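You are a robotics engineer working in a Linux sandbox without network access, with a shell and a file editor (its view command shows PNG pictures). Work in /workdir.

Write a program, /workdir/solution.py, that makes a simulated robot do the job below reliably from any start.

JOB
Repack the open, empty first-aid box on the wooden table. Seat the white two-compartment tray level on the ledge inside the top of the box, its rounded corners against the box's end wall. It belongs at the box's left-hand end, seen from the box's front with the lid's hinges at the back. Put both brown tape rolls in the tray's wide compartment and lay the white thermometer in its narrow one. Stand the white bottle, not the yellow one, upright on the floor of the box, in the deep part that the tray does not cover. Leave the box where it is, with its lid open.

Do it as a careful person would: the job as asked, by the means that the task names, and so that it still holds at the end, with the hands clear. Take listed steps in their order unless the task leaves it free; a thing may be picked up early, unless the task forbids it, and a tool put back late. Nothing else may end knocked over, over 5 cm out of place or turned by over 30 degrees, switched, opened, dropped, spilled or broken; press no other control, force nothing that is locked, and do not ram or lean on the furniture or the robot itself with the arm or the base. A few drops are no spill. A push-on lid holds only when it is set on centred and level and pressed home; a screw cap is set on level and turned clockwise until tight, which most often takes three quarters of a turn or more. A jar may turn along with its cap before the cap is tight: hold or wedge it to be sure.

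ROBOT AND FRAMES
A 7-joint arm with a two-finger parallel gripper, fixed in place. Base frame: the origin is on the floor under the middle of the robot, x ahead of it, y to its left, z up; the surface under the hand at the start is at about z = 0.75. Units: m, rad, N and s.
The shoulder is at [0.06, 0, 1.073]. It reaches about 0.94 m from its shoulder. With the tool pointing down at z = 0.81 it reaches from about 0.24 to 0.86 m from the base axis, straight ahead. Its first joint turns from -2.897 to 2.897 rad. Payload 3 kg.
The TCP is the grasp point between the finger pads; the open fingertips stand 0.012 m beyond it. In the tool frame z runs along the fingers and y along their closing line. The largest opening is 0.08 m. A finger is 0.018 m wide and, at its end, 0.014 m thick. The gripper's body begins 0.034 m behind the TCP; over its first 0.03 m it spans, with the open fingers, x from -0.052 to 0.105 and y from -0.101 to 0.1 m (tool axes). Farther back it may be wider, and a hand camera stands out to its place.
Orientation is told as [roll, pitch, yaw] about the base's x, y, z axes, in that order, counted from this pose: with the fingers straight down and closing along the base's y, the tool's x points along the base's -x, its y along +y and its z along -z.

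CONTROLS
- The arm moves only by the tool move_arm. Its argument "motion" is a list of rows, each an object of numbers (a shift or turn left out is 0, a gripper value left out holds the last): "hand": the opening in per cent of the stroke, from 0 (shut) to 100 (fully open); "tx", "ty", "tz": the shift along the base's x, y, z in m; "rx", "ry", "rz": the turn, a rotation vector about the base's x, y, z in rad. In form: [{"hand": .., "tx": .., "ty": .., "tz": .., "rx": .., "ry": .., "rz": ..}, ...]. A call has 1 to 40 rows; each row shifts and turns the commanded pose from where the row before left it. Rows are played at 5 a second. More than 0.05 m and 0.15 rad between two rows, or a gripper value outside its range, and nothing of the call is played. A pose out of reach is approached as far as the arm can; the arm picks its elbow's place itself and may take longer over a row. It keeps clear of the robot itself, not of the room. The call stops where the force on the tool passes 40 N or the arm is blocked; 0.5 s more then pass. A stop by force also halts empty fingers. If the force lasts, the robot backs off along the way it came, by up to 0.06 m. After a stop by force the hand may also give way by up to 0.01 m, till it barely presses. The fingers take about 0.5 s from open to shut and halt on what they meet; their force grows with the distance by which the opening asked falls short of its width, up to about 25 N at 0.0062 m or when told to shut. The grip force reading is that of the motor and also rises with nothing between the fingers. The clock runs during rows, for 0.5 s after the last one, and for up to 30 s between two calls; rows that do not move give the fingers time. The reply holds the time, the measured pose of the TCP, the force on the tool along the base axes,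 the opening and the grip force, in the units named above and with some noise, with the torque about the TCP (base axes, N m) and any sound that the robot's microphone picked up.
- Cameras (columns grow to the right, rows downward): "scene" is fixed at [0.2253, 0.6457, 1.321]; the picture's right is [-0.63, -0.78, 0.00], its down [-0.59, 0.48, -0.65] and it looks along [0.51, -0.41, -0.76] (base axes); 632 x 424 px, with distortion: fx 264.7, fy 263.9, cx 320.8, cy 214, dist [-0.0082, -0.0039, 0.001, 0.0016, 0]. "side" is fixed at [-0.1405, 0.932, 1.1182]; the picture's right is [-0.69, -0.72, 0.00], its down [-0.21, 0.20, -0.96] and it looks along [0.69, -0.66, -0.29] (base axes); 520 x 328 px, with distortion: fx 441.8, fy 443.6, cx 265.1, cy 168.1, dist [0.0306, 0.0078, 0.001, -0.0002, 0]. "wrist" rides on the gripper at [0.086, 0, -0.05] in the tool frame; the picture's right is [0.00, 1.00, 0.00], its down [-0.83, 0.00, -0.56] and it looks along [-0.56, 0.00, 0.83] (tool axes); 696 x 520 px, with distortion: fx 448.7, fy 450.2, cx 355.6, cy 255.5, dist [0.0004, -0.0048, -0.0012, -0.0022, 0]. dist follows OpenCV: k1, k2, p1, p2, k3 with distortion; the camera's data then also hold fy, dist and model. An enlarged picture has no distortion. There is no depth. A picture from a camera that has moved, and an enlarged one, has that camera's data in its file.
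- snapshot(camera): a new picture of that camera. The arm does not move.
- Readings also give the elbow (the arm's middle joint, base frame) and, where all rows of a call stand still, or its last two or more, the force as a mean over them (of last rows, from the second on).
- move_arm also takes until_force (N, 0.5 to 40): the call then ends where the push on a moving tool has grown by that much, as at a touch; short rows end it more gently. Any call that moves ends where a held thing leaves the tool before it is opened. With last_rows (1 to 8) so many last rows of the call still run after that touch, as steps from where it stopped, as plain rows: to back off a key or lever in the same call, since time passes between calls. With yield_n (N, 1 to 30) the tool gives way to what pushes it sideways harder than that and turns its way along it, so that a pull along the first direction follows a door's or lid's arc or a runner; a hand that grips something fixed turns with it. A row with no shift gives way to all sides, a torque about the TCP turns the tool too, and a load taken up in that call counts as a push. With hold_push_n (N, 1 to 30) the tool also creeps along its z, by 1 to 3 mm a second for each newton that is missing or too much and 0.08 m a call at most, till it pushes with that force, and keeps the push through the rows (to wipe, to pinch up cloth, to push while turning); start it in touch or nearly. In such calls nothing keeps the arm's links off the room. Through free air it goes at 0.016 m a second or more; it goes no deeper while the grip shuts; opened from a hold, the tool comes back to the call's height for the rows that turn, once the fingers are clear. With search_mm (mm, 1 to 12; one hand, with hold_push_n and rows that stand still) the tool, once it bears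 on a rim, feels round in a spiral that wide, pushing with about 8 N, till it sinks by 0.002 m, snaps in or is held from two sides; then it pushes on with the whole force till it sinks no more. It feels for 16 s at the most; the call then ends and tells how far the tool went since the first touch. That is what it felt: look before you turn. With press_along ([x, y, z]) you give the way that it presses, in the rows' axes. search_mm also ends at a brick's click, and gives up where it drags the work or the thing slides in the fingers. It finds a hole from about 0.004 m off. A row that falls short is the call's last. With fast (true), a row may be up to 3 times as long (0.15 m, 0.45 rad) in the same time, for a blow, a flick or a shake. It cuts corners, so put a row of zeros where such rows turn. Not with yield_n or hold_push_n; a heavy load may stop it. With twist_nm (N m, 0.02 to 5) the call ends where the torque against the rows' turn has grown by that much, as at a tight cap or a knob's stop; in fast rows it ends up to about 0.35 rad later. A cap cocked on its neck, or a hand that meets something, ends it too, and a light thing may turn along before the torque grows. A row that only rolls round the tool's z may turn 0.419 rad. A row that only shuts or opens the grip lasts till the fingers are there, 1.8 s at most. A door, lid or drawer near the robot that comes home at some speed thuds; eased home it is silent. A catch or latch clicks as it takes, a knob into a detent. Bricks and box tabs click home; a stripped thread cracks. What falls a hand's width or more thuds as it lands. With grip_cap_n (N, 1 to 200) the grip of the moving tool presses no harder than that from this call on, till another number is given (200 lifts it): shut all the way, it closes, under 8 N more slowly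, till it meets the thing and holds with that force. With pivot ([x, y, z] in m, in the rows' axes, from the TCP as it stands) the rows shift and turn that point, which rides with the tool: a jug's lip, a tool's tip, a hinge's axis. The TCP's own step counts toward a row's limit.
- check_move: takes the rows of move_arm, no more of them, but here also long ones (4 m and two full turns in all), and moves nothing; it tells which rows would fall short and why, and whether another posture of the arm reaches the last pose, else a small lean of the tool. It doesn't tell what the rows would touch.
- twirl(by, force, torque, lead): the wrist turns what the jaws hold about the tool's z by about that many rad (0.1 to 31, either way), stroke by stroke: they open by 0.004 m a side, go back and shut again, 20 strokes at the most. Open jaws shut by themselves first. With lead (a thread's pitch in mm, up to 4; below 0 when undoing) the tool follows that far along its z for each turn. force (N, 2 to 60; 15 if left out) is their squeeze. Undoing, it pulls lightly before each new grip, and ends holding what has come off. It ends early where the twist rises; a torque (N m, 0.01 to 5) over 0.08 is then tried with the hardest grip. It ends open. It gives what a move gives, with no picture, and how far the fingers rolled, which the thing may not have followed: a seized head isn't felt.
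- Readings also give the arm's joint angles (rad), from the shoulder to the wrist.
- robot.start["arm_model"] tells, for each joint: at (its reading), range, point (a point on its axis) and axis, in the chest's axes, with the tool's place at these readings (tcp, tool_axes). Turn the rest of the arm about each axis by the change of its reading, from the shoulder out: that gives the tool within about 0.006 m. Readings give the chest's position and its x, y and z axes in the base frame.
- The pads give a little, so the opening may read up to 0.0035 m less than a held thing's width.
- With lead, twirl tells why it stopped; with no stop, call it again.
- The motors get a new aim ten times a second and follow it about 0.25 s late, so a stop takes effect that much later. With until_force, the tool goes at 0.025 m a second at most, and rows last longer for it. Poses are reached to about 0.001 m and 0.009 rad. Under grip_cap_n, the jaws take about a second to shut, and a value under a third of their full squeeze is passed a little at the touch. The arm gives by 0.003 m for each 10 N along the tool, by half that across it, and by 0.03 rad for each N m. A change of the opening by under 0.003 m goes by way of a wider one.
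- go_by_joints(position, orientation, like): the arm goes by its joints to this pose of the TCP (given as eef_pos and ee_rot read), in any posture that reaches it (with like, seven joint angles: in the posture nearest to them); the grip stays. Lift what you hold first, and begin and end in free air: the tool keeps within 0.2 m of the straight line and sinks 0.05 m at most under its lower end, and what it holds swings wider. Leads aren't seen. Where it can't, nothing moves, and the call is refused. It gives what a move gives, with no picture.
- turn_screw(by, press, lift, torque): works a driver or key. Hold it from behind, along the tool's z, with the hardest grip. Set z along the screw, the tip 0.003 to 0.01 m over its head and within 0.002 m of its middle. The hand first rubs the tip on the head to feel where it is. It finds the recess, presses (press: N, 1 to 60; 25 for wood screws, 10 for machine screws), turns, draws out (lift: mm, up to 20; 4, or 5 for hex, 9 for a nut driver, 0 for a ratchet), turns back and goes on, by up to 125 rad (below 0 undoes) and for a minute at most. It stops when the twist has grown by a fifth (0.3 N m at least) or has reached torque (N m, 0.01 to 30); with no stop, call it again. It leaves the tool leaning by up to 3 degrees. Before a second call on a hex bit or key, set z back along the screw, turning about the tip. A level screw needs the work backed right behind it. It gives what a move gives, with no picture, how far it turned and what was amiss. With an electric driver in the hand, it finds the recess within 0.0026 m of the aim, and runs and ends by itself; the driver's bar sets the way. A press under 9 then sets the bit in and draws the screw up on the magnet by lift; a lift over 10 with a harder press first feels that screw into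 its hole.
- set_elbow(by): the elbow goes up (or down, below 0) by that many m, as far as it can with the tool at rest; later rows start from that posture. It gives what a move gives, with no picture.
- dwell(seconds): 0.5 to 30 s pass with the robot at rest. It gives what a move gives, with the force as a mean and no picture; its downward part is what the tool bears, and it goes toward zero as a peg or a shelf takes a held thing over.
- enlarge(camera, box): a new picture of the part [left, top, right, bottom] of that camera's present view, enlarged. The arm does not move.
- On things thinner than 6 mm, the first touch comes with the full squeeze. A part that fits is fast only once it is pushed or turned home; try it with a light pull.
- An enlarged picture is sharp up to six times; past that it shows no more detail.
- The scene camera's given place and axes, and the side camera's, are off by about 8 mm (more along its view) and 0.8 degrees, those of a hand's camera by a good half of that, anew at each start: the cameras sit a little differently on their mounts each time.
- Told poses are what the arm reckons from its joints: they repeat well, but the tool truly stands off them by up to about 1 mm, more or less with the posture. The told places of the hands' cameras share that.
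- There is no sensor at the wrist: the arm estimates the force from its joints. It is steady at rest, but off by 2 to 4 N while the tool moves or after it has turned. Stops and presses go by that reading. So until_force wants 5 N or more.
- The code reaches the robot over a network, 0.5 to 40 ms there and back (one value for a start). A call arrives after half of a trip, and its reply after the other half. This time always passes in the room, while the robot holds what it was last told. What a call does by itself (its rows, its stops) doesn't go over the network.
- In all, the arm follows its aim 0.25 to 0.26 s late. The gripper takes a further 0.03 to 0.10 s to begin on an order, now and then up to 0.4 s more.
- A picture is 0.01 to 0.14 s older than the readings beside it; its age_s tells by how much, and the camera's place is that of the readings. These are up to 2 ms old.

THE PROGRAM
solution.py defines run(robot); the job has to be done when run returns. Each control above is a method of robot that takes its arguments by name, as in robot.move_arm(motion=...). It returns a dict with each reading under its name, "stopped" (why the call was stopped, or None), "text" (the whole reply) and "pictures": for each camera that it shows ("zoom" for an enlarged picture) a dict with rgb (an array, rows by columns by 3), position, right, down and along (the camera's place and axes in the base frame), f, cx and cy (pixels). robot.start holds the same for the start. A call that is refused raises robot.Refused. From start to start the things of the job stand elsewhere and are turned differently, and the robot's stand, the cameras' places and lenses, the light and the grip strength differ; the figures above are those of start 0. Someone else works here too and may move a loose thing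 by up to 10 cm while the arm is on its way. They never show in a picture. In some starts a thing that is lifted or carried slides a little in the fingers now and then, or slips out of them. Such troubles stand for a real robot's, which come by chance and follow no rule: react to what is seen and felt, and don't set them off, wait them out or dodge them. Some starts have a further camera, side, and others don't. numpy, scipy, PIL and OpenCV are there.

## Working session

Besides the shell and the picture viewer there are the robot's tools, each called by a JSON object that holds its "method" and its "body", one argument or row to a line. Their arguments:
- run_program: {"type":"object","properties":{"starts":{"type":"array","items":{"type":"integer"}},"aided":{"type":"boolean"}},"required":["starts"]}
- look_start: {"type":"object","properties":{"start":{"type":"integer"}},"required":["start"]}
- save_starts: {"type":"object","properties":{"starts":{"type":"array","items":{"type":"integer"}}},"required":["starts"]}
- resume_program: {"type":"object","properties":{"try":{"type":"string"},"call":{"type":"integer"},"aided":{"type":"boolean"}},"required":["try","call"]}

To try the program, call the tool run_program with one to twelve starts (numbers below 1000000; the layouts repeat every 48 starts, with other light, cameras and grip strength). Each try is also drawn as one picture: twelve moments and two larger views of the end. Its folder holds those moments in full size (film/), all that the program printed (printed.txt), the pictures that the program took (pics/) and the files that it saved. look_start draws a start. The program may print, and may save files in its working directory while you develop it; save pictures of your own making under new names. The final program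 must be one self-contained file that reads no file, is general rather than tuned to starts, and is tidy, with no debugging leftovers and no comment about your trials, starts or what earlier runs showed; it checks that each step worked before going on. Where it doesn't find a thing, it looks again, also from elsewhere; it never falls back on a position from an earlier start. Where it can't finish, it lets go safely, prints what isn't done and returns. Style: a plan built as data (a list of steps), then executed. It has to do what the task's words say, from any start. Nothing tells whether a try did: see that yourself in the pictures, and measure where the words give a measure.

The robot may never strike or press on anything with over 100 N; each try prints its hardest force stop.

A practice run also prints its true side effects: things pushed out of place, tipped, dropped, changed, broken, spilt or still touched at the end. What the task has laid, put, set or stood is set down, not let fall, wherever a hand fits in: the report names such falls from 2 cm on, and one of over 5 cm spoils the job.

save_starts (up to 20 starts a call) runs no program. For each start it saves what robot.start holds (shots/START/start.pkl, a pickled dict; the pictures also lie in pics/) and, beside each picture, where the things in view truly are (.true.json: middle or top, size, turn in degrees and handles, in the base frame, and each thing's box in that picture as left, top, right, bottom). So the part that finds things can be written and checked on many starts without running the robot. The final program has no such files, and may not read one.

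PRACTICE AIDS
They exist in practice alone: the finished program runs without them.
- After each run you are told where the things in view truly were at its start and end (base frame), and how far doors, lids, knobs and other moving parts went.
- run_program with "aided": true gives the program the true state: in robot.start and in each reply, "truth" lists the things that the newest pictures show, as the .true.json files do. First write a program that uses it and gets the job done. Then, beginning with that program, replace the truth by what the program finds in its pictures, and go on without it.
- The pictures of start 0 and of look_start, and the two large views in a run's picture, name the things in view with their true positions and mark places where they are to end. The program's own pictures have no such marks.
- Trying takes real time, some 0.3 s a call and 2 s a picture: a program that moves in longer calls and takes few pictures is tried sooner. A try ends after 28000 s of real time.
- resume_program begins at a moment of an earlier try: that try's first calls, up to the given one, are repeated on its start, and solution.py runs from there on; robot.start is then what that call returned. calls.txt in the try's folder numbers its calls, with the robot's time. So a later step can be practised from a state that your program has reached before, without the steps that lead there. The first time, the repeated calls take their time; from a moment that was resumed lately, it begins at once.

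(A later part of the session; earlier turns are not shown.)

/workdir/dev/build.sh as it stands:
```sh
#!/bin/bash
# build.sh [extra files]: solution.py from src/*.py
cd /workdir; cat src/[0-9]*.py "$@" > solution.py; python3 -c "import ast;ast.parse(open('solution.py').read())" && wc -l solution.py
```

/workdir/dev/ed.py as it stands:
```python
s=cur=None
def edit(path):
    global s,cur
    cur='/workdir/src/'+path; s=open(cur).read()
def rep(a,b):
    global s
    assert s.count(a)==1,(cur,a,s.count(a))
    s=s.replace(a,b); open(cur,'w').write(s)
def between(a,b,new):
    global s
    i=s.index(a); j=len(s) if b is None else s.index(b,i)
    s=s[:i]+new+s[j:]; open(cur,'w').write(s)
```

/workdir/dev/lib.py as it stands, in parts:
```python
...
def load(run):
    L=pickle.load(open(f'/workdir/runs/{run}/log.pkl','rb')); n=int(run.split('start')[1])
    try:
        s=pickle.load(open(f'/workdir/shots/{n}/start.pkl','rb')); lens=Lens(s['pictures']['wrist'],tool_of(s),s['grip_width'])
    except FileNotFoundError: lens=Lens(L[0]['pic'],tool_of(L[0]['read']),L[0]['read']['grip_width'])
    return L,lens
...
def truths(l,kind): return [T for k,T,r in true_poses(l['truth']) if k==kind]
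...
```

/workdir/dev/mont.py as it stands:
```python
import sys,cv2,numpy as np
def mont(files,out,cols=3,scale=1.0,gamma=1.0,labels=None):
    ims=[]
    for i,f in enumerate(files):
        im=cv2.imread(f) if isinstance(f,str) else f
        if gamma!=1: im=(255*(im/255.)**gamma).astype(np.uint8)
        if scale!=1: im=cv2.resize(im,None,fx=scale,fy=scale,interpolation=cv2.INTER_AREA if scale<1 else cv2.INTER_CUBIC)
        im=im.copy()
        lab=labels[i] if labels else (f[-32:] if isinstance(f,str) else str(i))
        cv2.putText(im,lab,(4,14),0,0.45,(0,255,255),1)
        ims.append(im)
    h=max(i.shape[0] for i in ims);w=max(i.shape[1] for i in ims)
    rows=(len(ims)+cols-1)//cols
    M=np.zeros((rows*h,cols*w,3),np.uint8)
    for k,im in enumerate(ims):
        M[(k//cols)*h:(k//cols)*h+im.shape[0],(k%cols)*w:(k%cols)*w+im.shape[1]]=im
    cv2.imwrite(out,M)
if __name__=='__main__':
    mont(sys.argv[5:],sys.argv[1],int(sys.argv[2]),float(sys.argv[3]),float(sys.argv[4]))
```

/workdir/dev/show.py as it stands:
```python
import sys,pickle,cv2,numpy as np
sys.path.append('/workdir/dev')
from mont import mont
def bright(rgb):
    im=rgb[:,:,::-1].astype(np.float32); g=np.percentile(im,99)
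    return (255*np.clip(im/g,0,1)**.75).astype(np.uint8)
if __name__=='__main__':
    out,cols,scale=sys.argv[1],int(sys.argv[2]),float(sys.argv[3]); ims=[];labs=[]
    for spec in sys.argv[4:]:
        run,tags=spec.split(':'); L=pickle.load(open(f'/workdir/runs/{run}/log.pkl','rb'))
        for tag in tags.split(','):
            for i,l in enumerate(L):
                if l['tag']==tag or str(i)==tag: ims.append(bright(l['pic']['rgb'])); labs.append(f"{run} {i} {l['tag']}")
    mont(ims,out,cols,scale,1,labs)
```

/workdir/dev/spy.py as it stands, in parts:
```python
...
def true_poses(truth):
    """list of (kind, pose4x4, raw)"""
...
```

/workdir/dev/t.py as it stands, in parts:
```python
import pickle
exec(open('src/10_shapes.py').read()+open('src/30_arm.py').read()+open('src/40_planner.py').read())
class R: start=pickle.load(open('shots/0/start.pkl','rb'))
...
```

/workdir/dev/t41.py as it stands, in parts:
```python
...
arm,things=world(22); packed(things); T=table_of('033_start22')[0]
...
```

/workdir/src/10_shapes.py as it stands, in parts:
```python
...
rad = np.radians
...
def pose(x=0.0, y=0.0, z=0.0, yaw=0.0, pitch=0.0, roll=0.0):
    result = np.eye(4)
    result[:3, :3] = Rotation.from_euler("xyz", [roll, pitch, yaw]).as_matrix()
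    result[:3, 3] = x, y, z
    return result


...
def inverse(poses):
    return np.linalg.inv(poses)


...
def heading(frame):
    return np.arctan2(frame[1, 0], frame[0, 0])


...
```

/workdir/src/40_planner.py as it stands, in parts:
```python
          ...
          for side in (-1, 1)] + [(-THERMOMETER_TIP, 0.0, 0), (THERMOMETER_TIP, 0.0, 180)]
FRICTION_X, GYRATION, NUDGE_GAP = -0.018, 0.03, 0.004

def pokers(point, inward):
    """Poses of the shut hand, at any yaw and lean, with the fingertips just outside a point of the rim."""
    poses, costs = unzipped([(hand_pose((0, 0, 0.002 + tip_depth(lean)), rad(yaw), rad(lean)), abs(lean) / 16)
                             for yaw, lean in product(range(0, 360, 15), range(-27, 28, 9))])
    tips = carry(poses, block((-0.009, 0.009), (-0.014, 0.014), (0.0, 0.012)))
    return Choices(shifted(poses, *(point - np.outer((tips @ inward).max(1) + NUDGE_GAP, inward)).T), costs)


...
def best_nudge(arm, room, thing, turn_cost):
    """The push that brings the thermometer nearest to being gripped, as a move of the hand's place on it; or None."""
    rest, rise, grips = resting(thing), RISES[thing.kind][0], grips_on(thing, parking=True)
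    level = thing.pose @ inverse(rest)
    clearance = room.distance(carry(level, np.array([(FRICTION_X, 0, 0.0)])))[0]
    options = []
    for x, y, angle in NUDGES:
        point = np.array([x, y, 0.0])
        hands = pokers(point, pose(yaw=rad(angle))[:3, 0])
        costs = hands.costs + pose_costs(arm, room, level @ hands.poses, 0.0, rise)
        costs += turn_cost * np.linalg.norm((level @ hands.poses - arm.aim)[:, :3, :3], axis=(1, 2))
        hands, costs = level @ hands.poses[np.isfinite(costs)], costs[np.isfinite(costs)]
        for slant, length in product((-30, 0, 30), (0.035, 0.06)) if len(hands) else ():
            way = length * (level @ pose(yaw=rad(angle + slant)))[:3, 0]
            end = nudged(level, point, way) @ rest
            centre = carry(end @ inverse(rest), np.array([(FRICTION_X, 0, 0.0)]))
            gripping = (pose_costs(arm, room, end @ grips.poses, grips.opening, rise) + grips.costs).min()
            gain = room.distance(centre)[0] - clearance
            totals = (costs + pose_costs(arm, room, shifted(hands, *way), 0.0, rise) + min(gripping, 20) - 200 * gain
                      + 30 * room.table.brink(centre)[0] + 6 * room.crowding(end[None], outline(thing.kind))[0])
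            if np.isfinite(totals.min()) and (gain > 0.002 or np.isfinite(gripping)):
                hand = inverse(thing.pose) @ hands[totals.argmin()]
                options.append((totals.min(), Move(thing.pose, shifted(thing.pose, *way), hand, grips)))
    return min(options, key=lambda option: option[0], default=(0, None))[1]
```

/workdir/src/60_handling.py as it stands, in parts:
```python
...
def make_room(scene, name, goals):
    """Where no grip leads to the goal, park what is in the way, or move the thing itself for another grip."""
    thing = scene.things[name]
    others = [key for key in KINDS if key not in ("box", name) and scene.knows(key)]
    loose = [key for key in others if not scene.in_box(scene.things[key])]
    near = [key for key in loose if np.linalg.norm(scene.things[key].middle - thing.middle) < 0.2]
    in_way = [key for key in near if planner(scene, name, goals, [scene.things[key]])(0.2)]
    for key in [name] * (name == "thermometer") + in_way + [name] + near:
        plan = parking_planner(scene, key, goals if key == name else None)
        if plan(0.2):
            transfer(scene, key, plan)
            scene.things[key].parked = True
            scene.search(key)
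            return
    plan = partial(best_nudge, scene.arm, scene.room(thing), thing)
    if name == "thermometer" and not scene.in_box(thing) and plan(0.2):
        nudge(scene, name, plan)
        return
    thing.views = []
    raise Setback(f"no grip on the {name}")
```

```bash
cd /workdir && for s in 5 11 17; do echo "== $s"; awk '/CHAOS/{f=1} f' runs/037_start$s/notes.txt | sed -n 1,62p | sed 's/  */ /g' | cut -c1-150; done
```

```text
== 5
 75 146s p19 CHAOS near [ -0.7 -14.7 8.5]
 80 156s p19 put_back thermometer
 80 156s p19 let_go thermometer
Setback: chaos.
 82 159s p19 search thermometer
 85 164s p20 sight thermometer thermometer: True match 0.91 n 1 err [ 1. -1.3 0.5] yaw 0.2 tilt 0/0
 85 164s p20 look_into_box 
 88 168s p21 sight box box: True match 0.81 n 2 err [-0.8 0.4 0. ] yaw 0.3 tilt 0/None
 88 168s p21 sight tray tray: True match 0.77 n 2 err [-0.6 -0.6 -0.5] yaw 0.3 tilt 0/0
 88 168s p21 seat off [-0.3 0.2 0. ] yaw 1.0
 88 168s p21 best_move thermometer: None
 88 168s p21 best_move thermometer: None
 88 168s p21 make_room thermometer
 88 168s p21 best_move thermometer: None
 88 168s p21 best_move thermometer: None
 88 168s p21 best_nudge thermometer: at [ -0.6 -14.7] hand [ 42. -23. 16.2] z [-0.2 -0.2 -1. ] way [30. 52.]
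 88 168s p21 nudge thermometer
 88 168s p21 approach thermometer
 88 168s p21 best_nudge thermometer: at [ -0.6 -14.7] hand [ 42. -23. 16.2] z [-0.2 -0.2 -1. ] way [30. 52.]
 91 176s p22 sight thermometer thermometer: True match 0.89 n 2 err [ 0.4 -1.1 0.5] yaw 0.2 tilt 0/0
 91 176s p22 best_nudge thermometer: at [ -0.6 -14.7] hand [ 42. -23. 16.2] z [-0.2 -0.2 -1. ] way [30. 52.]
 95 179s p23 unmoved? match 0.86/0.53 shift 1.3 n 198 err [ 0.4 -1.1 0.5] yaw 0.2 tilt 0/0
 97 183s p23 feel_down : left -0.6 w 0.0
 100 188s p23 search thermometer
 103 192s p24 sight thermometer thermometer: True match 0.91 n 1 err [ 0.9 -1.8 0.5] yaw -0.0 tilt 0/0
 103 192s p24 best_move thermometer: None
 103 192s p24 make_room thermometer
 103 192s p24 best_move thermometer: None
 103 192s p24 best_move thermometer: None
 103 192s p24 best_move thermometer: None
 103 192s p24 best_move roll: grip [ 0. 0. 23.] z [-0.3 0. -1. ] goal [48.4 16.4 75. ]
 103 192s p24 approach first roll
 103 192s p24 best_move roll: grip [ 0. 0. 23.] z [-0.3 0. -1. ] goal [48.4 16.4 75. ]
 106 197s p25 sight first roll roll: True match 0.94 n 2 err [0.3 0.3 0.5] tilt 0/0
 106 197s p25 best_move roll: grip [ 0. 0. 23.] z [-0.3 0. -1. ] goal [48.4 16.4 75. ]
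 106 197s p25 take roll
 112 201s p26 unmoved? match 0.97/0.57 shift 0.5 n 125 err [0.3 0.3 0.5] tilt 0/0
 114 205s p26 feel_down : left -0.4 w 54.1
 116 206s p27 unmoved? match 0.86/0.47 shift 0.9 n 107 err [0.3 0.3 0.5] tilt 0/0
 117 207s p27 way_out : [0. 0. 0.]
 118 208s p27 set_down roll
 124 215s p27 feel_down : left 1.7 w 33.9
 124 215s p27 let_go roll
 126 218s p27 search first roll
 129 221s p28 sight first roll roll: True match 0.85 n 1 err [1. 0.8 0.5] tilt 0/0
 129 221s p28 look_into_box 
 132 225s p29 sight box box: True match 0.82 n 3 err [-0.7 0.4 0. ] yaw 0.3 tilt 0/None
 132 225s p29 sight tray tray: True match 0.78 n 3 err [-0.5 -0.6 -0.5] yaw 0.3 tilt 0/0
 132 225s p29 seat off [-0.3 0.2 0. ] yaw 1.0
 132 225s p29 best_move thermometer: None
 132 225s p29 make_room thermometer
 132 225s p29 best_move thermometer: None
 132 225s p29 best_move thermometer: None
 132 225s p29 best_move thermometer: None
 132 225s p29 best_move roll: grip [ 0. 0. 23.] z [-0.3 0. -1. ] goal [48.4 16.4 75. ]
 132 225s p29 approach first roll
 132 225s p29 best_move roll: grip [ 0. 0. 23.] z [-0.3 0. -1. ] goal [48.4 16.4 75. ]
 135 231s p30 sight first roll roll: True match 0.91 n 2 err [0.2 0.8 0.5] tilt 0/0
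 135 231s p30 best_move roll: grip [ 0. 0. 23.] z [-0.3 0. -1. ] goal [48.4 16.4 75. ]
 135 231s p30 take roll
 141 235s p31 unmoved? match 0.94/0.54 shift 0.2 n 123 err [0.2 0.8 0.5] tilt 0/0
 143 239s p31 feel_down : left 0.5 w 54.1
== 11
 87 161s p21 CHAOS near [ -7.9 -13. 6. ]
 92 170s p21 put_back thermometer
 92 170s p21 let_go thermometer
Setback: chaos.
 94 173s p21 search thermometer
 97 177s p22 sight thermometer thermometer: True match 0.91 n 1 err [ 0.4 -0.3 0.5] yaw -0.4 tilt 0/0
 97 177s p22 look_into_box 
 100 181s p23 sight box box: True match 0.81 n 2 err [-0.2 1. 0. ] yaw -0.1 tilt 0/None
 100 181s p23 sight tray tray: True match 0.81 n 2 err [ 0.1 0.4 -0.5] yaw -0.3 tilt 0/0
 100 181s p23 seat off [-0.2 0.2 0. ] yaw 0.9
 100 181s p23 best_move thermometer: None
 100 181s p23 best_move thermometer: None
 100 181s p23 make_room thermometer
 100 181s p23 best_move thermometer: None
 100 181s p23 best_move thermometer: None
 100 181s p23 best_move thermometer: None
 100 181s p23 best_move roll: grip [ 0. 0. 23.] z [ 0. 0. -1.] goal [53.2 51.6 75. ]
 100 181s p23 approach second roll
 100 181s p23 best_move roll: grip [ 0. 0. 23.] z [ 0. 0. -1.] goal [53.2 51.6 75. ]
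 103 189s p24 sight second roll roll: True match 0.92 n 2 err [-0.7 -0.8 0.5] tilt 0/0
 103 189s p24 best_move roll: grip [ 0. 0. 23.] z [ 0. 0. -1.] goal [53.2 51.6 75. ]
 103 189s p24 take roll
 109 194s p25 unmoved? match 0.90/0.55 shift 0.3 n 145 err [-0.7 -0.8 0.5] tilt 0/0
 111 197s p25 feel_down : left 0.6 w 53.6
 113 198s p26 unmoved? match 0.77/0.46 shift 1.2 n 169 err [-0.7 -0.8 0.5] tilt 0/0
 114 199s p26 way_out : [0. 0. 0.]
 115 201s p26 set_down roll
 119 206s p26 feel_down : left 2.4 w 35.1
 119 206s p26 let_go roll
 121 209s p26 search second roll
 124 213s p27 sight second roll roll: True match 0.70 n 1 err [-0.3 -0.7 0.5] tilt 0/0
 124 213s p27 look_into_box 
 127 217s p28 sight box box: True match 0.80 n 3 err [-0.2 1. 0. ] yaw -0.1 tilt 0/None
 127 217s p28 sight tray tray: True match 0.81 n 3 err [ 0.2 0.4 -0.5] yaw -0.3 tilt 0/0
 127 217s p28 seat off [-0.2 0.3 0. ] yaw 0.8
 127 217s p28 best_move thermometer: None
 127 217s p28 make_room thermometer
 127 217s p28 best_move thermometer: None
 127 217s p28 best_move thermometer: None
 127 217s p28 best_move thermometer: None
 127 217s p28 best_move roll: grip [ 0. 0. 23.] z [ 0. 0. -1.] goal [53.2 51.6 75. ]
 127 217s p28 approach second roll
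 127 217s p28 best_move roll: grip [ 0. 0. 23.] z [ 0. 0. -1.] goal [53.2 51.6 75. ]
 130 225s p29 sight second roll roll: True match 0.86 n 1 err [-0.2 -0.4 0.5] tilt 0/0
 130 225s p29 best_move roll: grip [ 0. 0. 23.] z [ 0. 0. -1.] goal [53.2 51.6 75. ]
 130 225s p29 take roll
 136 229s p30 unmoved? match 0.89/0.52 shift 0.1 n 145 err [-0.2 -0.4 0.5] tilt 0/0
 138 233s p30 feel_down : left 0.5 w 53.9
 140 234s p31 unmoved? match 0.80/0.43 shift 0.4 n 181 err [-0.2 -0.4 0.5] tilt 0/0
 141 235s p31 way_out : [0. 0. 0.]
 142 237s p31 set_down roll
 148 243s p31 feel_down : left 2.1 w 34.8
 148 243s p31 let_go roll
 150 247s p31 search second roll
 153 250s p32 sight second roll roll: True match 0.79 n 1 err [ 0.1 -1.4 0.5] tilt 0/0
 153 250s p32 look_into_box 
 156 255s p33 sight box box: True match 0.80 n 4 err [-0.2 0.9 0. ] yaw -0.2 tilt 0/None
 156 255s p33 sight tray tray: True match 0.83 n 4 err [ 0.1 0.4 -0.5] yaw -0.3 tilt 0/0
 156 255s p33 seat off [-0.2 0.3 0. ] yaw 0.9
 156 255s p33 best_move thermometer: None
 156 255s p33 make_room thermometer
 156 255s p33 best_move thermometer: None
== 17
 100 170s p24 CHAOS near [-13.9 -14.8 6. ]
 105 178s p24 put_back thermometer
 105 178s p24 let_go thermometer
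Setback: chaos.
 107 181s p24 search thermometer
 110 184s p25 sight thermometer thermometer: True match 0.83 n 1 err [ 0.8 0.3 -0.2] yaw -0.2 tilt 90/90
 110 184s p25 look_into_box 
 113 188s p26 sight box box: True match 0.79 n 2 err [0.6 0.2 0. ] yaw 0.1 tilt 0/None
 113 188s p26 sight tray tray: True match 0.81 n 2 err [ 0.5 0.5 -0.5] yaw -0.4 tilt 0/0
 113 188s p26 seat off [-0.6 0.4 -0. ] yaw 0.5
 113 188s p26 best_move thermometer: None
 113 188s p26 best_move thermometer: None
 113 188s p26 make_room thermometer
 113 188s p26 best_move thermometer: None
 113 188s p26 best_move thermometer: None
 113 188s p26 best_move thermometer: None
 113 188s p26 best_move roll: grip [ 0. 0. 23.] z [ 0.1 0. -1. ] goal [62.8 46.8 75. ]
 113 188s p26 approach second roll
 113 188s p26 best_move roll: grip [ 0. 0. 23.] z [ 0.1 0. -1. ] goal [62.8 46.8 75. ]
 116 195s p27 sight second roll roll: True match 0.90 n 3 err [0.5 0.3 0.5] tilt 0/0
 116 195s p27 best_move roll: grip [ 0. 0. 23.] z [ 0.1 0. -1. ] goal [62.8 46.8 75. ]
 116 195s p27 take roll
 119 198s p28 unmoved? match 0.98/0.54 shift 0.2 n 130 err [0.5 0.3 0.5] tilt 0/0
 121 202s p28 feel_down : left 0.1 w 53.8
 123 203s p29 unmoved? match 0.85/0.45 shift 0.4 n 163 err [0.5 0.3 0.5] tilt 0/0
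 124 204s p29 way_out : [0. 0. 0.]
 125 205s p29 set_down roll
 131 217s p29 feel_down : left 2.3 w 34.8
 131 217s p29 let_go roll
 133 220s p29 search second roll
 136 225s p30 sight second roll roll: True match 0.82 n 1 err [0.6 0.2 0.5] tilt 0/0
 136 225s p30 look_into_box 
 139 230s p31 sight box box: True match 0.79 n 3 err [0.6 0.2 0. ] yaw 0.1 tilt 0/None
 139 230s p31 sight tray tray: True match 0.79 n 3 err [ 0.6 0.4 -0.5] yaw -0.4 tilt 0/0
 139 230s p31 seat off [-0.6 0.4 0. ] yaw 0.5
 139 230s p31 best_move thermometer: None
 139 230s p31 make_room thermometer
 139 230s p31 best_move thermometer: None
 139 230s p31 best_move thermometer: None
 139 230s p31 best_move thermometer: None
 139 230s p31 best_move roll: grip [ 0. 0. 23.] z [ 0. 0. -1.] goal [62.8 46.8 75. ]
 139 230s p31 approach second roll
 139 230s p31 best_move roll: grip [ 0. 0. 23.] z [ 0. 0. -1.] goal [62.8 46.8 75. ]
 142 237s p32 sight second roll roll: True match 0.93 n 2 err [ 0.8 -0.3 0.5] tilt 0/0
 142 237s p32 best_move roll: grip [ 0. 0. 23.] z [ 0. 0. -1.] goal [62.8 46.8 75. ]
 142 237s p32 take roll
 147 241s p33 unmoved? match 0.98/0.56 shift 0.3 n 126 err [ 0.8 -0.3 0.5] tilt 0/0
 149 244s p33 feel_down : left -0.2 w 54.0
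 151 245s p34 unmoved? match 0.95/0.47 shift 0.2 n 162 err [ 0.8 -0.3 0.5] tilt 0/0
 152 247s p34 way_out : [0. 0. 0.]
 153 248s p34 set_down roll
 159 258s p34 feel_down : left 2.0 w 34.8
 159 258s p34 let_go roll
 161 261s p34 search second roll
 164 266s p35 sight second roll roll: True match 0.83 n 1 err [ 0.2 -0.5 0.5] tilt 0/0
 164 266s p35 look_into_box 
 167 271s p36 sight box box: True match 0.79 n 4 err [0.6 0.1 0. ] yaw 0.1 tilt 0/None
 167 271s p36 sight tray tray: True match 0.80 n 4 err [ 0.6 0.4 -0.5] yaw -0.4 tilt 0/0
 167 271s p36 seat off [-0.6 0.3 0. ] yaw 0.6
 167 271s p36 best_move thermometer: None
 167 271s p36 make_room thermometer
 167 271s p36 best_move thermometer: None
```

```bash
cd /workdir && cat dev/spy.py | head -70; cat dev/t41.py; cat dev/lib.py | head -40; sed -n 1,133p src/30_arm.py
```

```text
import pickle, time
import numpy as np
from scipy.spatial.transform import Rotation as Rot

KIND = {'lift-out tray': ('tray', .0165), 'plaster tape roll': ('roll', .0125), 'digital thermometer': ('thermometer', .0055),
        'alcohol bottle': ('bottle', .0565)}


def true_poses(truth):
    """list of (kind, pose4x4, raw)"""
    if isinstance(truth, dict):
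        truth = truth['things']
    out = []
    for t in truth or []:
        T = np.eye(4)
        if t['name'] in KIND:
            k, h = KIND[t['name']]
            T[:3, :3] = Rot.from_euler('z', t.get('yaw', 0), degrees=True).as_matrix()
            T[:3, 3] = np.array(t['centre']) - [0, 0, h]
            out.append((k, T, t))
        elif t['name'] == 'first-aid box ledge':
            T[:3, :3] = Rot.from_euler('z', t['yaw'], degrees=True).as_matrix()
            T[:3, 3] = np.array(t['top']) + T[:3, 0] * .055 - [0, 0, .064]
            out.append(('box', T, t))
    return out


class Spy:
    """logs calls, pictures and truth"""

    def __init__(s, robot):
        s.r = robot; s.start = robot.start; s.Refused = robot.Refused
        s.log = []; s.tag = ''; s.read = robot.start; s.truth = robot.start.get('truth'); s.calls = 0
        s.moves = []

    def __getattr__(s, name):
        f = getattr(s.r, name)

        def call(**k):
            r = f(**k); s.calls += 1
            if r.get('truth'): s.truth = r['truth']
            if 'eef_pos' in r:
                s.read = r
                s.moves.append(dict(call=s.calls, tag=s.tag, name=name, read={a: b for a, b in r.items() if a not in ('pictures',)}))
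                if r.get('stopped') or 'sound' in r['text'].lower() or 'out of reach' in r['text']:
                    print(f'   [call {s.calls} t={r["t"]:.1f}] stopped={r.get("stopped")} force={r["contact_force"]}',
                          [l for l in r['text'].split('\n') if 'sound' in l.lower() or 'reach' in l or 'heard' in l])
            for cam, p in (r.get('pictures') or {}).items():
                s.log.append(dict(tag=s.tag, call=s.calls, cam=cam, pic=p, truth=r.get('truth'),
                                  read={a: b for a, b in s.read.items() if a not in ('pictures', 'truth', 'text')}))
            return r
        return call

    def save(s):
        pickle.dump(s.log, open('log.pkl', 'wb'))
        pickle.dump(s.moves, open('moves.pkl', 'wb'))
from lib import *
from t12 import world, packed
from t35 import table_of
import multiprocessing as mp, types
arm,things=world(22); packed(things); T=table_of('033_start22')[0]
_nudged=nudged; ENDS={}
def nudged(start,point,way):
    r=_nudged(start,point,way); ENDS[(way*1e5).round().tobytes(),tuple(point)]=r; return r
best_nudge.__globals__['nudged']=nudged
def job(a):
    x,y=a; box=things['box']; out=[]
    room=Room([things[k] for k in('box','tray','first roll','second roll')],T)
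    for yaw in range(0,360,45):
        th=Thing('thermometer',box.pose@pose(x,y,0,rad(yaw+5)),[1])
        if outside_rounded(carry(inverse(box.pose),th.points),.112,.071,.025).min()<0: continue
        G=thermometer_grips(True,True)
        for n in range(7):
            if np.isfinite(best_ends(arm,room,Choices(th.pose[None],np.zeros(1)),G.poses,G.opening,.1)[1]).any(): out.append(str(n)); break
            m=best_nudge(arm,room,th,.2)
            if not m: out.append('-' if n==0 else 'x'); break
            way=m.goal[:3,3]-m.start[:3,3]; p=min(NUDGES,key=lambda q:np.hypot(q[0]-m.grip[0,3],q[1]-m.grip[1,3]))
            th.pose=_nudged(th.pose,np.array([p[0],p[1],0]),way)
        else: out.append('L')
    return ''.join(out)
if __name__=='__main__':
    xs=np.arange(-.18,.181,.06); ys=np.array([-.16,-.145,-.13,-.115,-.095,-.05])
    with mp.Pool(2) as p: r=np.array(p.map(job,[(x,y) for y in ys for x in xs])).reshape(len(ys),-1)
    print('x',xs*100)
    for y,row in zip(ys,r): print('%5.1f'%(y*100),' '.join('%8s'%v for v in row))
import glob,sys,pickle,time
sys.path.append('/workdir/dev')
exec(''.join(open(f).read() for f in sorted(glob.glob('/workdir/src/[0-9]*.py'))))
from spy import true_poses
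from mont import mont
from show import bright
np.set_printoptions(suppress=True,precision=1,linewidth=200)
def tool_of(read):
    r=pose(*read['eef_pos'],*read['ee_rot'][::-1]); r[:3,:3]=r[:3,:3]@TOOL_DOWN; return r
def load(run):
    L=pickle.load(open(f'/workdir/runs/{run}/log.pkl','rb')); n=int(run.split('start')[1])
    try:
        s=pickle.load(open(f'/workdir/shots/{n}/start.pkl','rb')); lens=Lens(s['pictures']['wrist'],tool_of(s),s['grip_width'])
    except FileNotFoundError: lens=Lens(L[0]['pic'],tool_of(L[0]['read']),L[0]['read']['grip_width'])
    return L,lens
def view_of(l,lens): return View(l['pic'],lens,l['read']['grip_width'])
def truths(l,kind): return [T for k,T,r in true_poses(l['truth']) if k==kind]
def drawn(l,v,things,others=(),scale=1,plain=False):
    im=np.ascontiguousarray(bright(l['pic']['rgb']))
    im[~v.free]=im[~v.free]//2+np.array([60,0,0],np.uint8)
    if scale!=1: im=cv2.resize(im,None,fx=scale,fy=scale,interpolation=cv2.INTER_CUBIC)
    for t in things:
        e=Edges(v,t,others,plain); o,f=e.offsets(3); f=f>.008; u=(v.project(e.points)+.5)*scale-.5
        for a,good in zip(u,f&(abs(o)<1.5)): cv2.circle(im,(int(a[0]*16),int(a[1]*16)),16,(0,255,0) if good else (0,0,255),-1,cv2.LINE_AA,4)
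    return im
def err(t,T):
    d=inverse(T)@t.pose; return np.r_[d[:3,3]*1000, np.degrees(heading(d))]


# ---------------------------------------------------------------------------------------------
# The arm
# ---------------------------------------------------------------------------------------------

STROKE = 0.08
ROW_SHIFT, ROW_TURN, ROWS_PER_CALL = 0.04, 0.13, 40
STRAIGHT_ELBOW, FOREARM_KINK = 0.467, 0.212
TOUCH_N = 7.0


class Arm:
    """Moves the tool by poses, and knows which poses are in easy reach with the elbow up."""

    def __init__(self, robot):
        self.robot = robot
        self.reading = robot.start
        model = robot.start["arm_model"]
        joints = np.array(model["point"])
        tool_z = np.array(model["tool_axes"])[2]
        self.shoulder = joints[1] + robot.start["chest position"]
        self.upper = np.linalg.norm(joints[3] - joints[1])
        self.fore = np.linalg.norm(joints[4] - joints[3])
        self.tool_length = (model["tcp"] - joints[4]) @ tool_z
        self.tool_offset = np.linalg.norm(np.cross(model["tcp"] - joints[4], tool_z))
        self.roll_range = model["range"][6]
        self.aim = self.pose
        self.opening = STROKE

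    @property
    def pose(self):
        result = pose(*self.reading["eef_pos"], *self.reading["ee_rot"][::-1])
        result[:3, :3] = result[:3, :3] @ TOOL_DOWN
        return result

    @property
    def width(self):
        return self.reading["grip_width"]

    def bearing(self, point):
        return np.arctan2(point[..., 1] - self.shoulder[1], point[..., 0] - self.shoulder[0])

    def radius(self, point):
        return np.linalg.norm(point[..., :2] - self.shoulder[:2], axis=-1)

    def point_at(self, bearing, radius, z):
        return np.r_[self.shoulder[:2] + radius * np.array([np.cos(bearing), np.sin(bearing)]), z]

    def slack(self, poses):
        """How far, in rad, the joints stay from an awkward posture; negative is out of reach."""
        along = poses[..., :3, 2]
        flange = poses[..., :3, 3] - self.tool_length * along - self.shoulder
        forearm = unit(flange * [1, 1, 0])
        for _ in range(8):
            offset = unit(forearm - along * np.sum(forearm * along, -1, keepdims=True))
            wrist = flange - self.tool_offset * offset
            span, out = np.linalg.norm(wrist, axis=-1), np.linalg.norm(wrist[..., :2], axis=-1)
            cosine = (span ** 2 - self.upper ** 2 - self.fore ** 2) / (2 * self.upper * self.fore)
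            bend = np.arccos(np.clip(cosine, -1, 1))
            pitch = (np.arctan2(wrist[..., 2], out) - FOREARM_KINK
                     - np.arctan2(self.upper * np.sin(bend), self.fore + self.upper * np.cos(bend)))
            forearm = unit(wrist * [1, 1, 0]) * np.cos(pitch)[..., None] + np.sin(pitch)[..., None] * [0, 0, 1]
        elbow = STRAIGHT_ELBOW + bend - 10 * np.maximum(cosine - 1, 0)
        wrist_bend = np.arccos(np.clip(np.sum(forearm * along, -1), -1, 1))
        outward = np.sum(unit(np.cross(offset, along)) * unit(np.cross([0, 0, 1], wrist)), -1)
        roll = wrapped(np.arctan2(np.sum(offset * poses[..., :3, 1], -1), -np.sum(offset * poses[..., :3, 0], -1)),
                       np.mean(self.roll_range))
        return np.min([elbow - 0.72, 2.97 - elbow, wrist_bend - 0.25, outward - 0.2, 5 * (out - 0.14),
                       roll - self.roll_range[0] - 0.15, self.roll_range[1] - 0.15 - roll], axis=0)

    def play(self, rows, **options):
        """Play rows; True if all of them were played in full."""
        for first in range(0, len(rows), ROWS_PER_CALL):
            self.reading = self.robot.move_arm(motion=rows[first:first + ROWS_PER_CALL], **options)
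            if self.reading["stopped"] or "out of reach" in self.reading["text"]:
                self.aim = self.pose
                return False
        return True

    def follow(self, path, row_shift=ROW_SHIFT, opening=None, **options):
        """Go through the poses of a path; True if the tool got to its end."""
        rows = []
        for target in path:
            step = np.r_[target[:3, 3] - self.aim[:3, 3], turn_between(self.aim, target)]
            count = int(np.ceil(max(np.linalg.norm(step[:3]) / row_shift, np.linalg.norm(step[3:]) / ROW_TURN, 1e-6)))
            rows += [dict(zip(("tx", "ty", "tz", "rx", "ry", "rz"), (step / count).tolist())) for _ in range(count)]
            self.aim = target
        if opening is not None:
            self.opening = opening
            rows[0]["hand"] = 100 * opening / STROKE
        arrived = self.play(rows, **options) and apart(self.pose, path[-1]) < 0.008
        self.aim = self.aim if arrived else self.pose
        return arrived

    def go(self, *path, **options):
        if not self.follow(path, **options):
            raise Setback(f"the arm was held up ({self.reading['stopped'] or 'out of reach'})")

    def settle(self, target, tolerance=0.0007):
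        """Go to a pose, and take out what the arm falls short by."""
        self.go(target, row_shift=0.02)
        for _ in range(3):
            if apart(self.pose, target) < tolerance and np.linalg.norm(turn_between(self.pose, target)) < 0.005:
                break
            self.aim = self.pose
            self.go(target)

    def feel_down(self, target, force=TOUCH_N):
        """Go gently down to a pose; returns how far above it the tool met something, twice if early."""
        left = np.inf
        for _ in range(3):
            self.follow([target], row_shift=0.005, until_force=force)
            before, left = left, self.pose[2, 3] - target[2, 3]
            if left < 0.005 or before - left < 0.0015:
                break
            self.follow([shifted(self.pose, z=0.003)])
        return left

    def grip(self, opening, rows=1):
        self.opening = opening
        self.play([{"hand": 100 * opening / STROKE}] * rows)

    def rest(self, seconds=0.5):
        self.reading = self.robot.dwell(seconds=seconds)

    def raise_elbow(self):
        """Bring the elbow back over the line from shoulder to wrist where it has drifted aside."""
        elbow = np.array(self.reading["elbow"]) - self.shoulder
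        wrist = self.pose[:3, 3] - self.tool_length * self.pose[:3, 2] - self.shoulder
        if abs(elbow @ unit(np.cross([0, 0, 1], wrist))) > 0.07:
            self.reading = self.robot.set_elbow(by=0.3)
            self.aim = self.pose
```

```bash
cd /workdir/dev && cat > t43.py <<'PYEOF'
from lib import *
for run in sys.argv[1:]:
    L,lens=load(run); print('==',run); last=None; box=None
    for l in L:
        b=truths(l,'box'); box=b[0] if b else box
        th=[(T,r) for k,T,r in true_poses(l['truth']) if k=='thermometer']
        if th and box is not None:
            d=inverse(box)@th[0][0]; s=(round(d[0,3]*100,1),round(d[1,3]*100,1),round(float(np.degrees(heading(d)))),th[0][1].get('tilt'))
            if s!=last: print(l['call'],l['tag'],s); last=s
PYEOF
python3 t43.py 037_start2 037_start3 037_start5 037_start7 037_start9 037_start11 037_start17; sed -n 1,236p ../src/10_shapes.py | grep -n -A22 "def hand_points"; grep -n "BOX_\|THERMOMETER" ../src/10_shapes.py | head -20
```

```text
== 037_start2
3 survey  (np.float64(-29.9), np.float64(-38.8), -172, 0)
122 search thermometer (np.float64(1.4), np.float64(-15.2), 167, 0)
141 search thermometer (np.float64(-1.6), np.float64(-14.4), 159, 0)
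157 search thermometer (np.float64(-4.3), np.float64(-17.4), 141, 0)
174 set_down thermometer (np.float64(-1.3), np.float64(-0.6), -89, 21)
184 look_into_box  (np.float64(-1.4), np.float64(-0.8), -90, 0)
== 037_start3
3 survey  (np.float64(-32.4), np.float64(-43.1), -87, 0)
62 look_into_box  (np.float64(-31.5), np.float64(-43.6), -86, 0)
86 search thermometer (np.float64(-10.4), np.float64(-14.6), -14, 90)
131 search thermometer (np.float64(-11.8), np.float64(-19.9), -15, 90)
149 set_down thermometer (np.float64(-1.3), np.float64(-0.8), -89, 90)
159 look_into_box  (np.float64(-2.3), np.float64(-0.4), -90, 178)
== 037_start5
3 survey  (np.float64(-13.1), np.float64(-43.5), -29, 0)
62 look_into_box  (np.float64(-12.1), np.float64(-43.6), -28, 0)
85 search thermometer (np.float64(-0.5), np.float64(-14.7), -157, 0)
103 search thermometer (np.float64(0.2), np.float64(-16.2), -136, 0)
== 037_start7
3 survey  (np.float64(-24.8), np.float64(-34.9), 148, 0)
69 look_into_box  (np.float64(-24.1), np.float64(-35.2), 149, 0)
94 search thermometer (np.float64(-1.7), np.float64(-13.2), 153, 0)
140 search thermometer (np.float64(-3.3), np.float64(-12.2), 148, 0)
== 037_start9
3 survey  (np.float64(-41.2), np.float64(-44.4), -170, 0)
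63 look_into_box  (np.float64(-40.2), np.float64(-45.1), -169, 0)
88 search thermometer (np.float64(5.2), np.float64(-13.3), 165, 0)
== 037_start11
3 survey  (np.float64(-27.8), np.float64(-31.8), 129, 0)
74 look_into_box  (np.float64(-27.0), np.float64(-32.3), 130, 0)
97 search thermometer (np.float64(-7.8), np.float64(-13.3), 168, 0)
== 037_start17
3 survey  (np.float64(-22.3), np.float64(-43.8), 12, 0)
85 look_into_box  (np.float64(-21.3), np.float64(-44.1), 13, 0)
110 search thermometer (np.float64(-13.4), np.float64(-14.1), -41, 90)
213:def hand_points(opening):
214-    """Points on the hand's lower side in the tool frame, and the room that each of them needs."""
215-    across = np.linspace(-0.009, 0.009, 5)
216-    outer = [(0.0, 0.012), (0.0035, 0.012), (0.007, 0.012), (0.0105, 0.012), (0.014, 0.012), (0.0, 0.002),
217-             (0.014, 0.002), (0.0, -0.008), (0.0145, -0.008), (0.018, -0.012), (0.0215, -0.016),
218-             (0.026, -0.022), (0.026, -0.030)]
219-    fingers = [(x, side * (opening / 2 + y), z) for x in across for side in (-1, 1) for y, z in outer]
220-    wings = np.linspace(-0.101, 0.101, 21)
221-    body = np.vstack([
222-        block((-0.019, 0.0, 0.019), wings, (-0.034,)),
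223-        block((-0.024, 0.024), wings[::2], (-0.07, -0.11)),
224-        block((-0.052, -0.04), (-0.016, 0.0, 0.016), (-0.040, -0.075)),
225-        [(x, y, z) for x, z in ((0.075, -0.064), (0.086, -0.054), (0.097, -0.046), (0.111, -0.066))
226-         for y in (-0.015, 0.0, 0.015)],
227-        [(0.04, 0.0, -0.084), (0.06, 0.0, -0.075)],
228-        lathe((0.046, -0.105), (0.055, -0.17), (0.06, -0.24))[::2]])
229-    return np.vstack([fingers, body]), np.r_[np.full(len(fingers), 0.002), np.full(len(body), 0.006)]
230-
231-
232-def finger_parts(opening):
233-    """Both fingers in the tool frame."""
234-    pieces = (((0.0, 0.014), (-0.008, 0.012)), ((0.002, 0.026), (-0.034, -0.022)))
235-    tip, root = (block((-0.0095, 0.0095), opening / 2 + np.array(ys), zs) for ys, zs in pieces)
135:BOX_RIM, BOX_LEDGE, BOX_FLOOR = 0.0985, 0.064, 0.003
136:BOX_OUTER, BOX_OPENING, BOX_WELL = (0.128, 0.088, 0.042), (0.121, 0.0805, 0.034), (0.109, 0.067, 0.025)
142:THERMOMETER_HALF, THERMOMETER_HEIGHT, THERMOMETER_TIP = 0.0098, 0.011, 0.064
146:    "box": [np.vstack([rounded(*BOX_OUTER[:2], z, BOX_OUTER[2]) for z in (0.0905, BOX_RIM)]),
148:            np.vstack([rounded(0.1112, 0.0703, 0.0015, 0.025), rounded(0.1168, 0.0785, BOX_LEDGE, 0.034)]),
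154:                               block((-0.064, 0.002), (-0.008, 0.008), (0.0, THERMOMETER_HEIGHT)),
155:                               block((0.024,), (-0.003, 0.003), (0.0, THERMOMETER_HEIGHT)),
170:    "thermometer": [pose(), pose(0, THERMOMETER_HEIGHT / 2, THERMOMETER_HALF, roll=rad(90))],
```

```bash
cd /workdir/dev && cat > e1.py <<'PYEOF'
import ed
ed.edit('40_planner.py')
ed.rep("FRICTION_X, GYRATION, NUDGE_GAP = -0.018, 0.03, 0.004", "FRICTION_X, GYRATION, NUDGE_GAP = -0.018, 0.045, 0.004")
ed.rep("range(0, 360, 15), range(-27, 28, 9))", "range(0, 360, 10), range(-36, 37, 9))")
ed.rep("""        hands = pokers(point, pose(yaw=rad(angle))[:3, 0])
""", """        inward = pose(yaw=rad(angle))[:3, 0]
        hands = pokers(point, inward)
""")
ed.rep("""        for slant, length in product((-30, 0, 30), (0.035, 0.06)) if len(hands) else ():
            way = length * (level @ pose(yaw=rad(angle + slant)))[:3, 0]
""", """        for length in (0.035, 0.06) if len(hands) else ():
            way = length * level[:3, :3] @ inward
""")
ed.edit('60_handling.py')
ed.rep("""    for key in [name] * (name == "thermometer") + in_way + [name] + near:
""", """    unparked = [key for key in near if not scene.things[key].parked]
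    for key in [name] * (name == "thermometer") + in_way + [name] + unparked:
""")
PYEOF
python3 e1.py && grep -n "parked" ../src/*.py && time python3 t41.py
```

```text
../src/10_shapes.py:182:    and parked once it has been set aside."""
../src/10_shapes.py:188:    parked: bool = False
../src/40_planner.py:285:        return tray_grips(any_wall=parking, off_centre=thing.parked or thing.askew)
../src/60_handling.py:219:    unparked = [key for key in near if not scene.things[key].parked]
../src/60_handling.py:220:    for key in [name] * (name == "thermometer") + in_way + [name] + unparked:
../src/60_handling.py:224:            scene.things[key].parked = True
x [-18. -12.  -6.   0.   6.  12.  18.]
-16.0 00000000 00001001 10001001 10001101 20001101 10000100 00000000
-14.5 00010000 00011001 10011111 20012111 20001111 10000110 00000100
-13.0 00010000 00011111   10-211   -0-x1-   -00--1 10000111 00000100
-11.5 00010010   001111     ----      ---      -0-   110002 01000100
 -9.5 00011010   101222       --       --       --    12003 01000110
 -5.0 00111011        -                                   - 01000110
real	1m52.860s
user	3m41.921s
sys	0m0.265s
```

```bash
cd /workdir && cat src/50_scene.py
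```

```text
# ---------------------------------------------------------------------------------------------
# The scene: what is known of the things, and the looking that it takes
# ---------------------------------------------------------------------------------------------

ABOVE_LID = TABLE_Z + 0.31
SURVEY_STEP, SURVEY_LIMIT = rad(35), 2.75
SURVEYS = [(0.31, 1.13, rad(-4)), (0.40, 1.12, rad(10)), (0.33, 1.09, rad(-16))]
LIKELY, FAIR, CREDIBLE, SURE = 0.25, 0.45, 0.55, 0.68
KINDS = {"box": "box", "tray": "tray", "first roll": "roll", "second roll": "roll",
         "thermometer": "thermometer", "bottle": "bottle"}


def over(holder, point, margin=0.0):
    """Whether a point lies over the box or the tray."""
    half = BOX_OUTER[:2] if holder.kind == "box" else TRAY_HALF
    return bool(np.all(abs(carry(inverse(holder.pose), point[None])[0, :2]) < np.add(half, margin)))


class Scene:
    def __init__(self, robot):
        self.arm = Arm(robot)
        self.lens = Lens(robot.start["pictures"]["wrist"], self.arm.pose, self.arm.width)
        self.things, self.table = {}, Table()
        self.overview, self.surveys = [], 0
        self.calibrated = self.box_checked = False

    def knows(self, name):
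        return name in self.things and bool(self.things[name].views)

    def room(self, *without):
        return Room([thing for thing in self.things.values() if thing not in without], self.table)

    def in_box(self, thing):
        return thing.kind != "box" and "box" in self.things and over(self.things["box"], thing.middle)

    def holders(self, thing):
        return [self.things[name] for name in ("box", "tray") if self.in_box(thing) and self.knows(name)]

    def snap(self):
        self.arm.rest()
        picture = self.arm.robot.snapshot(camera="wrist")["pictures"]["wrist"]
        return View(picture, self.lens, self.arm.width)

    def travel(self, end):
        self.arm.go(*route(self.arm, self.room(), end, hand_points(STROKE)[0]), opening=STROKE)
        self.arm.raise_elbow()

    def look(self, point, distance, yaw=None, lean=0.0):
        """A view of a point, as nearly from the wanted side as reach, room and the line of sight allow."""
        arm, options = self.arm, []
        yaw = arm.bearing(point) if yaw is None else yaw
        for turn, more_lean, farther in product(range(-165, 181, 15), (0, -10, 10, 20, 30), np.arange(0, 0.17, 0.04)):
            tool = hand_pose((0, 0, 0), yaw + rad(turn), lean + rad(more_lean))
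            tool[:3, 3] = point - carry(tool @ self.lens.seat, (distance + farther) * np.array([[0, -0.1, 1]]))[0]
            options.append((tool, abs(turn) / 30 + abs(more_lean) / 15 + farther / 0.05))
        poses, costs = unzipped(options)
        usable = (arm.slack(poses) > 0.03) & (self.knows("box") | (poses[:, 2, 3] > ABOVE_LID))
        usable[usable] = self.room().spare(poses[usable], hand_points(STROKE)[0]) > 0.03
        if not usable.any():
            raise Setback("no place to look from")
        poses, costs = poses[usable], costs[usable]
        sight = point + np.linspace(0.25, 0.9, 14)[:, None, None] * ((poses @ self.lens.seat)[:, :3, 3] - point)
        blocked = self.room().distance(sight.reshape(-1, 3)).reshape(14, -1).min(0) < 0.012
        self.travel(poses[np.argmin(costs + 3 * blocked)])
        return self.snap()

    def survey(self):
        """Sweep over the table to both its ends, each time from other places."""
        arm = self.arm
        radius, z, lean = SURVEYS[self.surveys % len(SURVEYS)]
        self.surveys += 1
        self.overview = []
        middle = arm.bearing(self.things["box"].middle if "box" in self.things else arm.pose[:3, 3])
        for side, first in ((1, 0), (-1, 1)):
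            for bearing in middle + side * SURVEY_STEP * np.arange(first, 6):
                if abs(bearing) > SURVEY_LIMIT:
                    break
                self.travel(hand_pose(arm.point_at(bearing, radius, z), bearing, lean))
                self.overview.append(self.snap())
                if np.array_split(self.overview[-1].shows("wood"), 4, 1)[::side][-1].mean() < 0.06:
                    break

    def plausible(self, name, score, thing, level=TABLE_Z):
        """Whether a find is neither clutter, nor another known thing, nor where nothing can rest at its level."""
        if score < LIKELY or score < FAIR and level == TABLE_Z and self.table.to_clutter(thing.middle) == 0:
            return False
        if thing.kind != "box" and self.in_box(thing) != (level > TABLE_Z):
            return False
        return all(np.linalg.norm(other.middle - thing.middle) > 0.028 for key, other in self.things.items()
                   if key != name and other.views and other.kind not in ("box", "tray"))

    def candidates(self, name):
        """What the overview shows that may be a thing, the likeliest first."""
        found = sorted((entry for view in self.overview for entry in find(view, KINDS[name])), key=lambda e: -e[0])
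        kept = []
        for score, thing in found:
            if self.plausible(name, score, thing) and all(
                    np.linalg.norm(thing.middle - other.middle) > 0.03 for _, other in kept):
                kept.append((score, thing))
        return kept[:3]

    def match(self, thing, view):
        return Edges(view, thing, self.holders(thing), self.in_box(thing)).match()

    def refit(self, thing, view, reach):
        """A copy of a thing, moved onto the edges in a view."""
        copy = replace(thing, views=[view])
        fit([(copy, [view])], reach, self.holders(thing), self.in_box(thing))
        return copy

    def levels(self, name, point):
        """The heights at which a thing may have come to rest near a point."""
        if name == "box" or not self.knows("box") or not over(self.things["box"], point, 0.12):
            return [TABLE_Z]
        if name == "tray":
            return [TABLE_Z]
        tray = [BOX_LEDGE + TRAY_FLOOR, BOX_LEDGE + TRAY_RIM] if self.in_box(self.things["tray"]) else []
        return TABLE_Z + np.array([0.0, BOX_FLOOR] + tray)

    def sight(self, name, view, guess, within=0.15):
        """Take a thing's pose from a view, at a guess or else near it; False if it does not show there."""
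        best = self.refit(guess, view, 0.006)
        score = self.match(best, view) * (likeness(view, best.kind, best.pose[None])[0] > 0.1)
        if (score < SURE or guess.fallen and not guess.views) and not guess.askew:
            for level in self.levels(name, guess.middle):
                holders = [self.things[key] for key in ("box", "tray") if level > TABLE_Z and self.knows(key)]
                for likely, thing in find(view, guess.kind, level, guess.middle, within, holders):
                    match = self.match(thing, view) - 0.05
                    if match > score and self.plausible(name, likely, thing, level):
                        best, score = thing, match
        if score < FAIR:
            return False
        if apart(best.pose, guess.pose) < 0.004 and np.linalg.norm(turn_between(best.pose, guess.pose)) < 0.05:
            joint = replace(best, views=guess.views[-5:] + [view])
            fit([(joint, joint.views)], 0.002, self.holders(best), self.in_box(best))
            best = joint if self.match(joint, view) > score - 0.15 else best
        self.note(name, best)
        return True

    def note(self, name, thing):
        known = self.things.setdefault(name, thing)
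        known.pose, known.views, known.askew = thing.pose, thing.views, thing.askew

    def sight_askew(self, name, views, guess):
        """Take a thing's pose from several views, however it lies near a guess; False if it does not show there."""
        holders = [self.things[key] for key in ("box", "tray") if key != name and self.knows(key)]
        best, score = None, CREDIBLE
        for turn, height in product((0, np.pi), (0.02, 0.075)):
            start = pose(*guess.pose[:2, 3], TABLE_Z + height, heading(guess.pose) + turn)
            found = find_askew(views, Thing(guess.kind, start), holders)
            match = min(Edges(view, found, holders).match() for view in views)
            if match > score:
                best, score = found, match
        if best is None:
            return False
        for level in TABLE_Z, TABLE_Z + BOX_LEDGE:
            if tilt(best.pose) < rad(2) and abs(best.pose[2, 3] - level) < 0.002:
                best = Thing(best.kind, pose(*best.pose[:2, 3], level, heading(best.pose)), views)
        self.note(name, best)
        return True

    def look_round(self, name, guess, distance, within):
        """Look for a thing at a guess, if need be from a second side."""
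        views = []
        for turn in (0, 100):
            views.append(self.look(guess.middle, distance, self.arm.bearing(guess.middle) + rad(turn)))
            if name != "tray" and self.sight(name, views[-1], guess, within):
                return True
        return name == "tray" and self.sight_askew(name, views, guess)

    def search(self, name):
        """Find a thing: round its last place, in the overview, and then in a new one."""
        lost = self.things.get(name)
        if lost is not None and self.look_round(name, lost, 0.36, 0.3):
            return
        candidates = [] if lost else self.candidates(name)
        if not candidates:
            self.survey()
        for score, thing in candidates or self.candidates(name):
            if score > SURE and name not in ("box", "tray"):
                self.note(name, thing)
                return
            if self.look_round(name, thing, 0.3, 0.05):
                return
        self.overview = []
        raise Setback(f"the {name} does not show")

    def calibrate(self, tray, looks, reach):
        """Fit the camera's seat and the tray to more views of it, from all sides; True if they all agree."""
        bearing = self.arm.bearing(tray.middle)
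        views = [self.look(tray.middle, distance, bearing + rad(turn)) for turn, distance in looks]
        turned = Thing("tray", tray.pose @ pose(yaw=np.pi))
        fit([(tray, tray.views + views)], reach, lens=self.lens)
        fit([(turned, views)], reach)
        own, other = ([Edges(view, thing).match() for view in views] for thing in (tray, turned))
        tray.views += views
        if sum(other) > sum(own):
            tray.pose = turned.pose
            fit([(tray, tray.views)], reach, lens=self.lens)
        return min(Edges(view, tray).match() for view in views) > 0.8

    def look_into_box(self):
        """Bring the box, and all that is thought to be in it, up to date."""
        box = self.things["box"]
        opening = carry(box.pose, np.array([[0, -0.01, 0.09]]))[0]
        view = self.look(opening, 0.26, heading(box.pose) + np.pi / 2, rad(-10))
        inside, before = [name for name in KINDS if name in self.things and self.in_box(self.things[name])], box.pose
        if not self.sight("box", view, box):
            box.views = []
        for name in inside:
            thing = self.things[name]
            if apart(box.pose, before) > 0.002:
                thing.pose, thing.views = box.pose @ inverse(before) @ thing.pose, []
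            if not self.sight(name, view, thing):
                thing.views = []
        self.box_checked = True

    def map_table(self, views):
        for view in views:
            self.table.add(view, self.things.values())
```

```bash
cd /workdir && echo "dict(steps=[0,3], events={'thermometer': ('near', -.12, .08, -.16, -.13)})" > dev/chaos.txt && dev/build.sh dev/trace.py dev/chaos.py
```

```text
2027 solution.py
```

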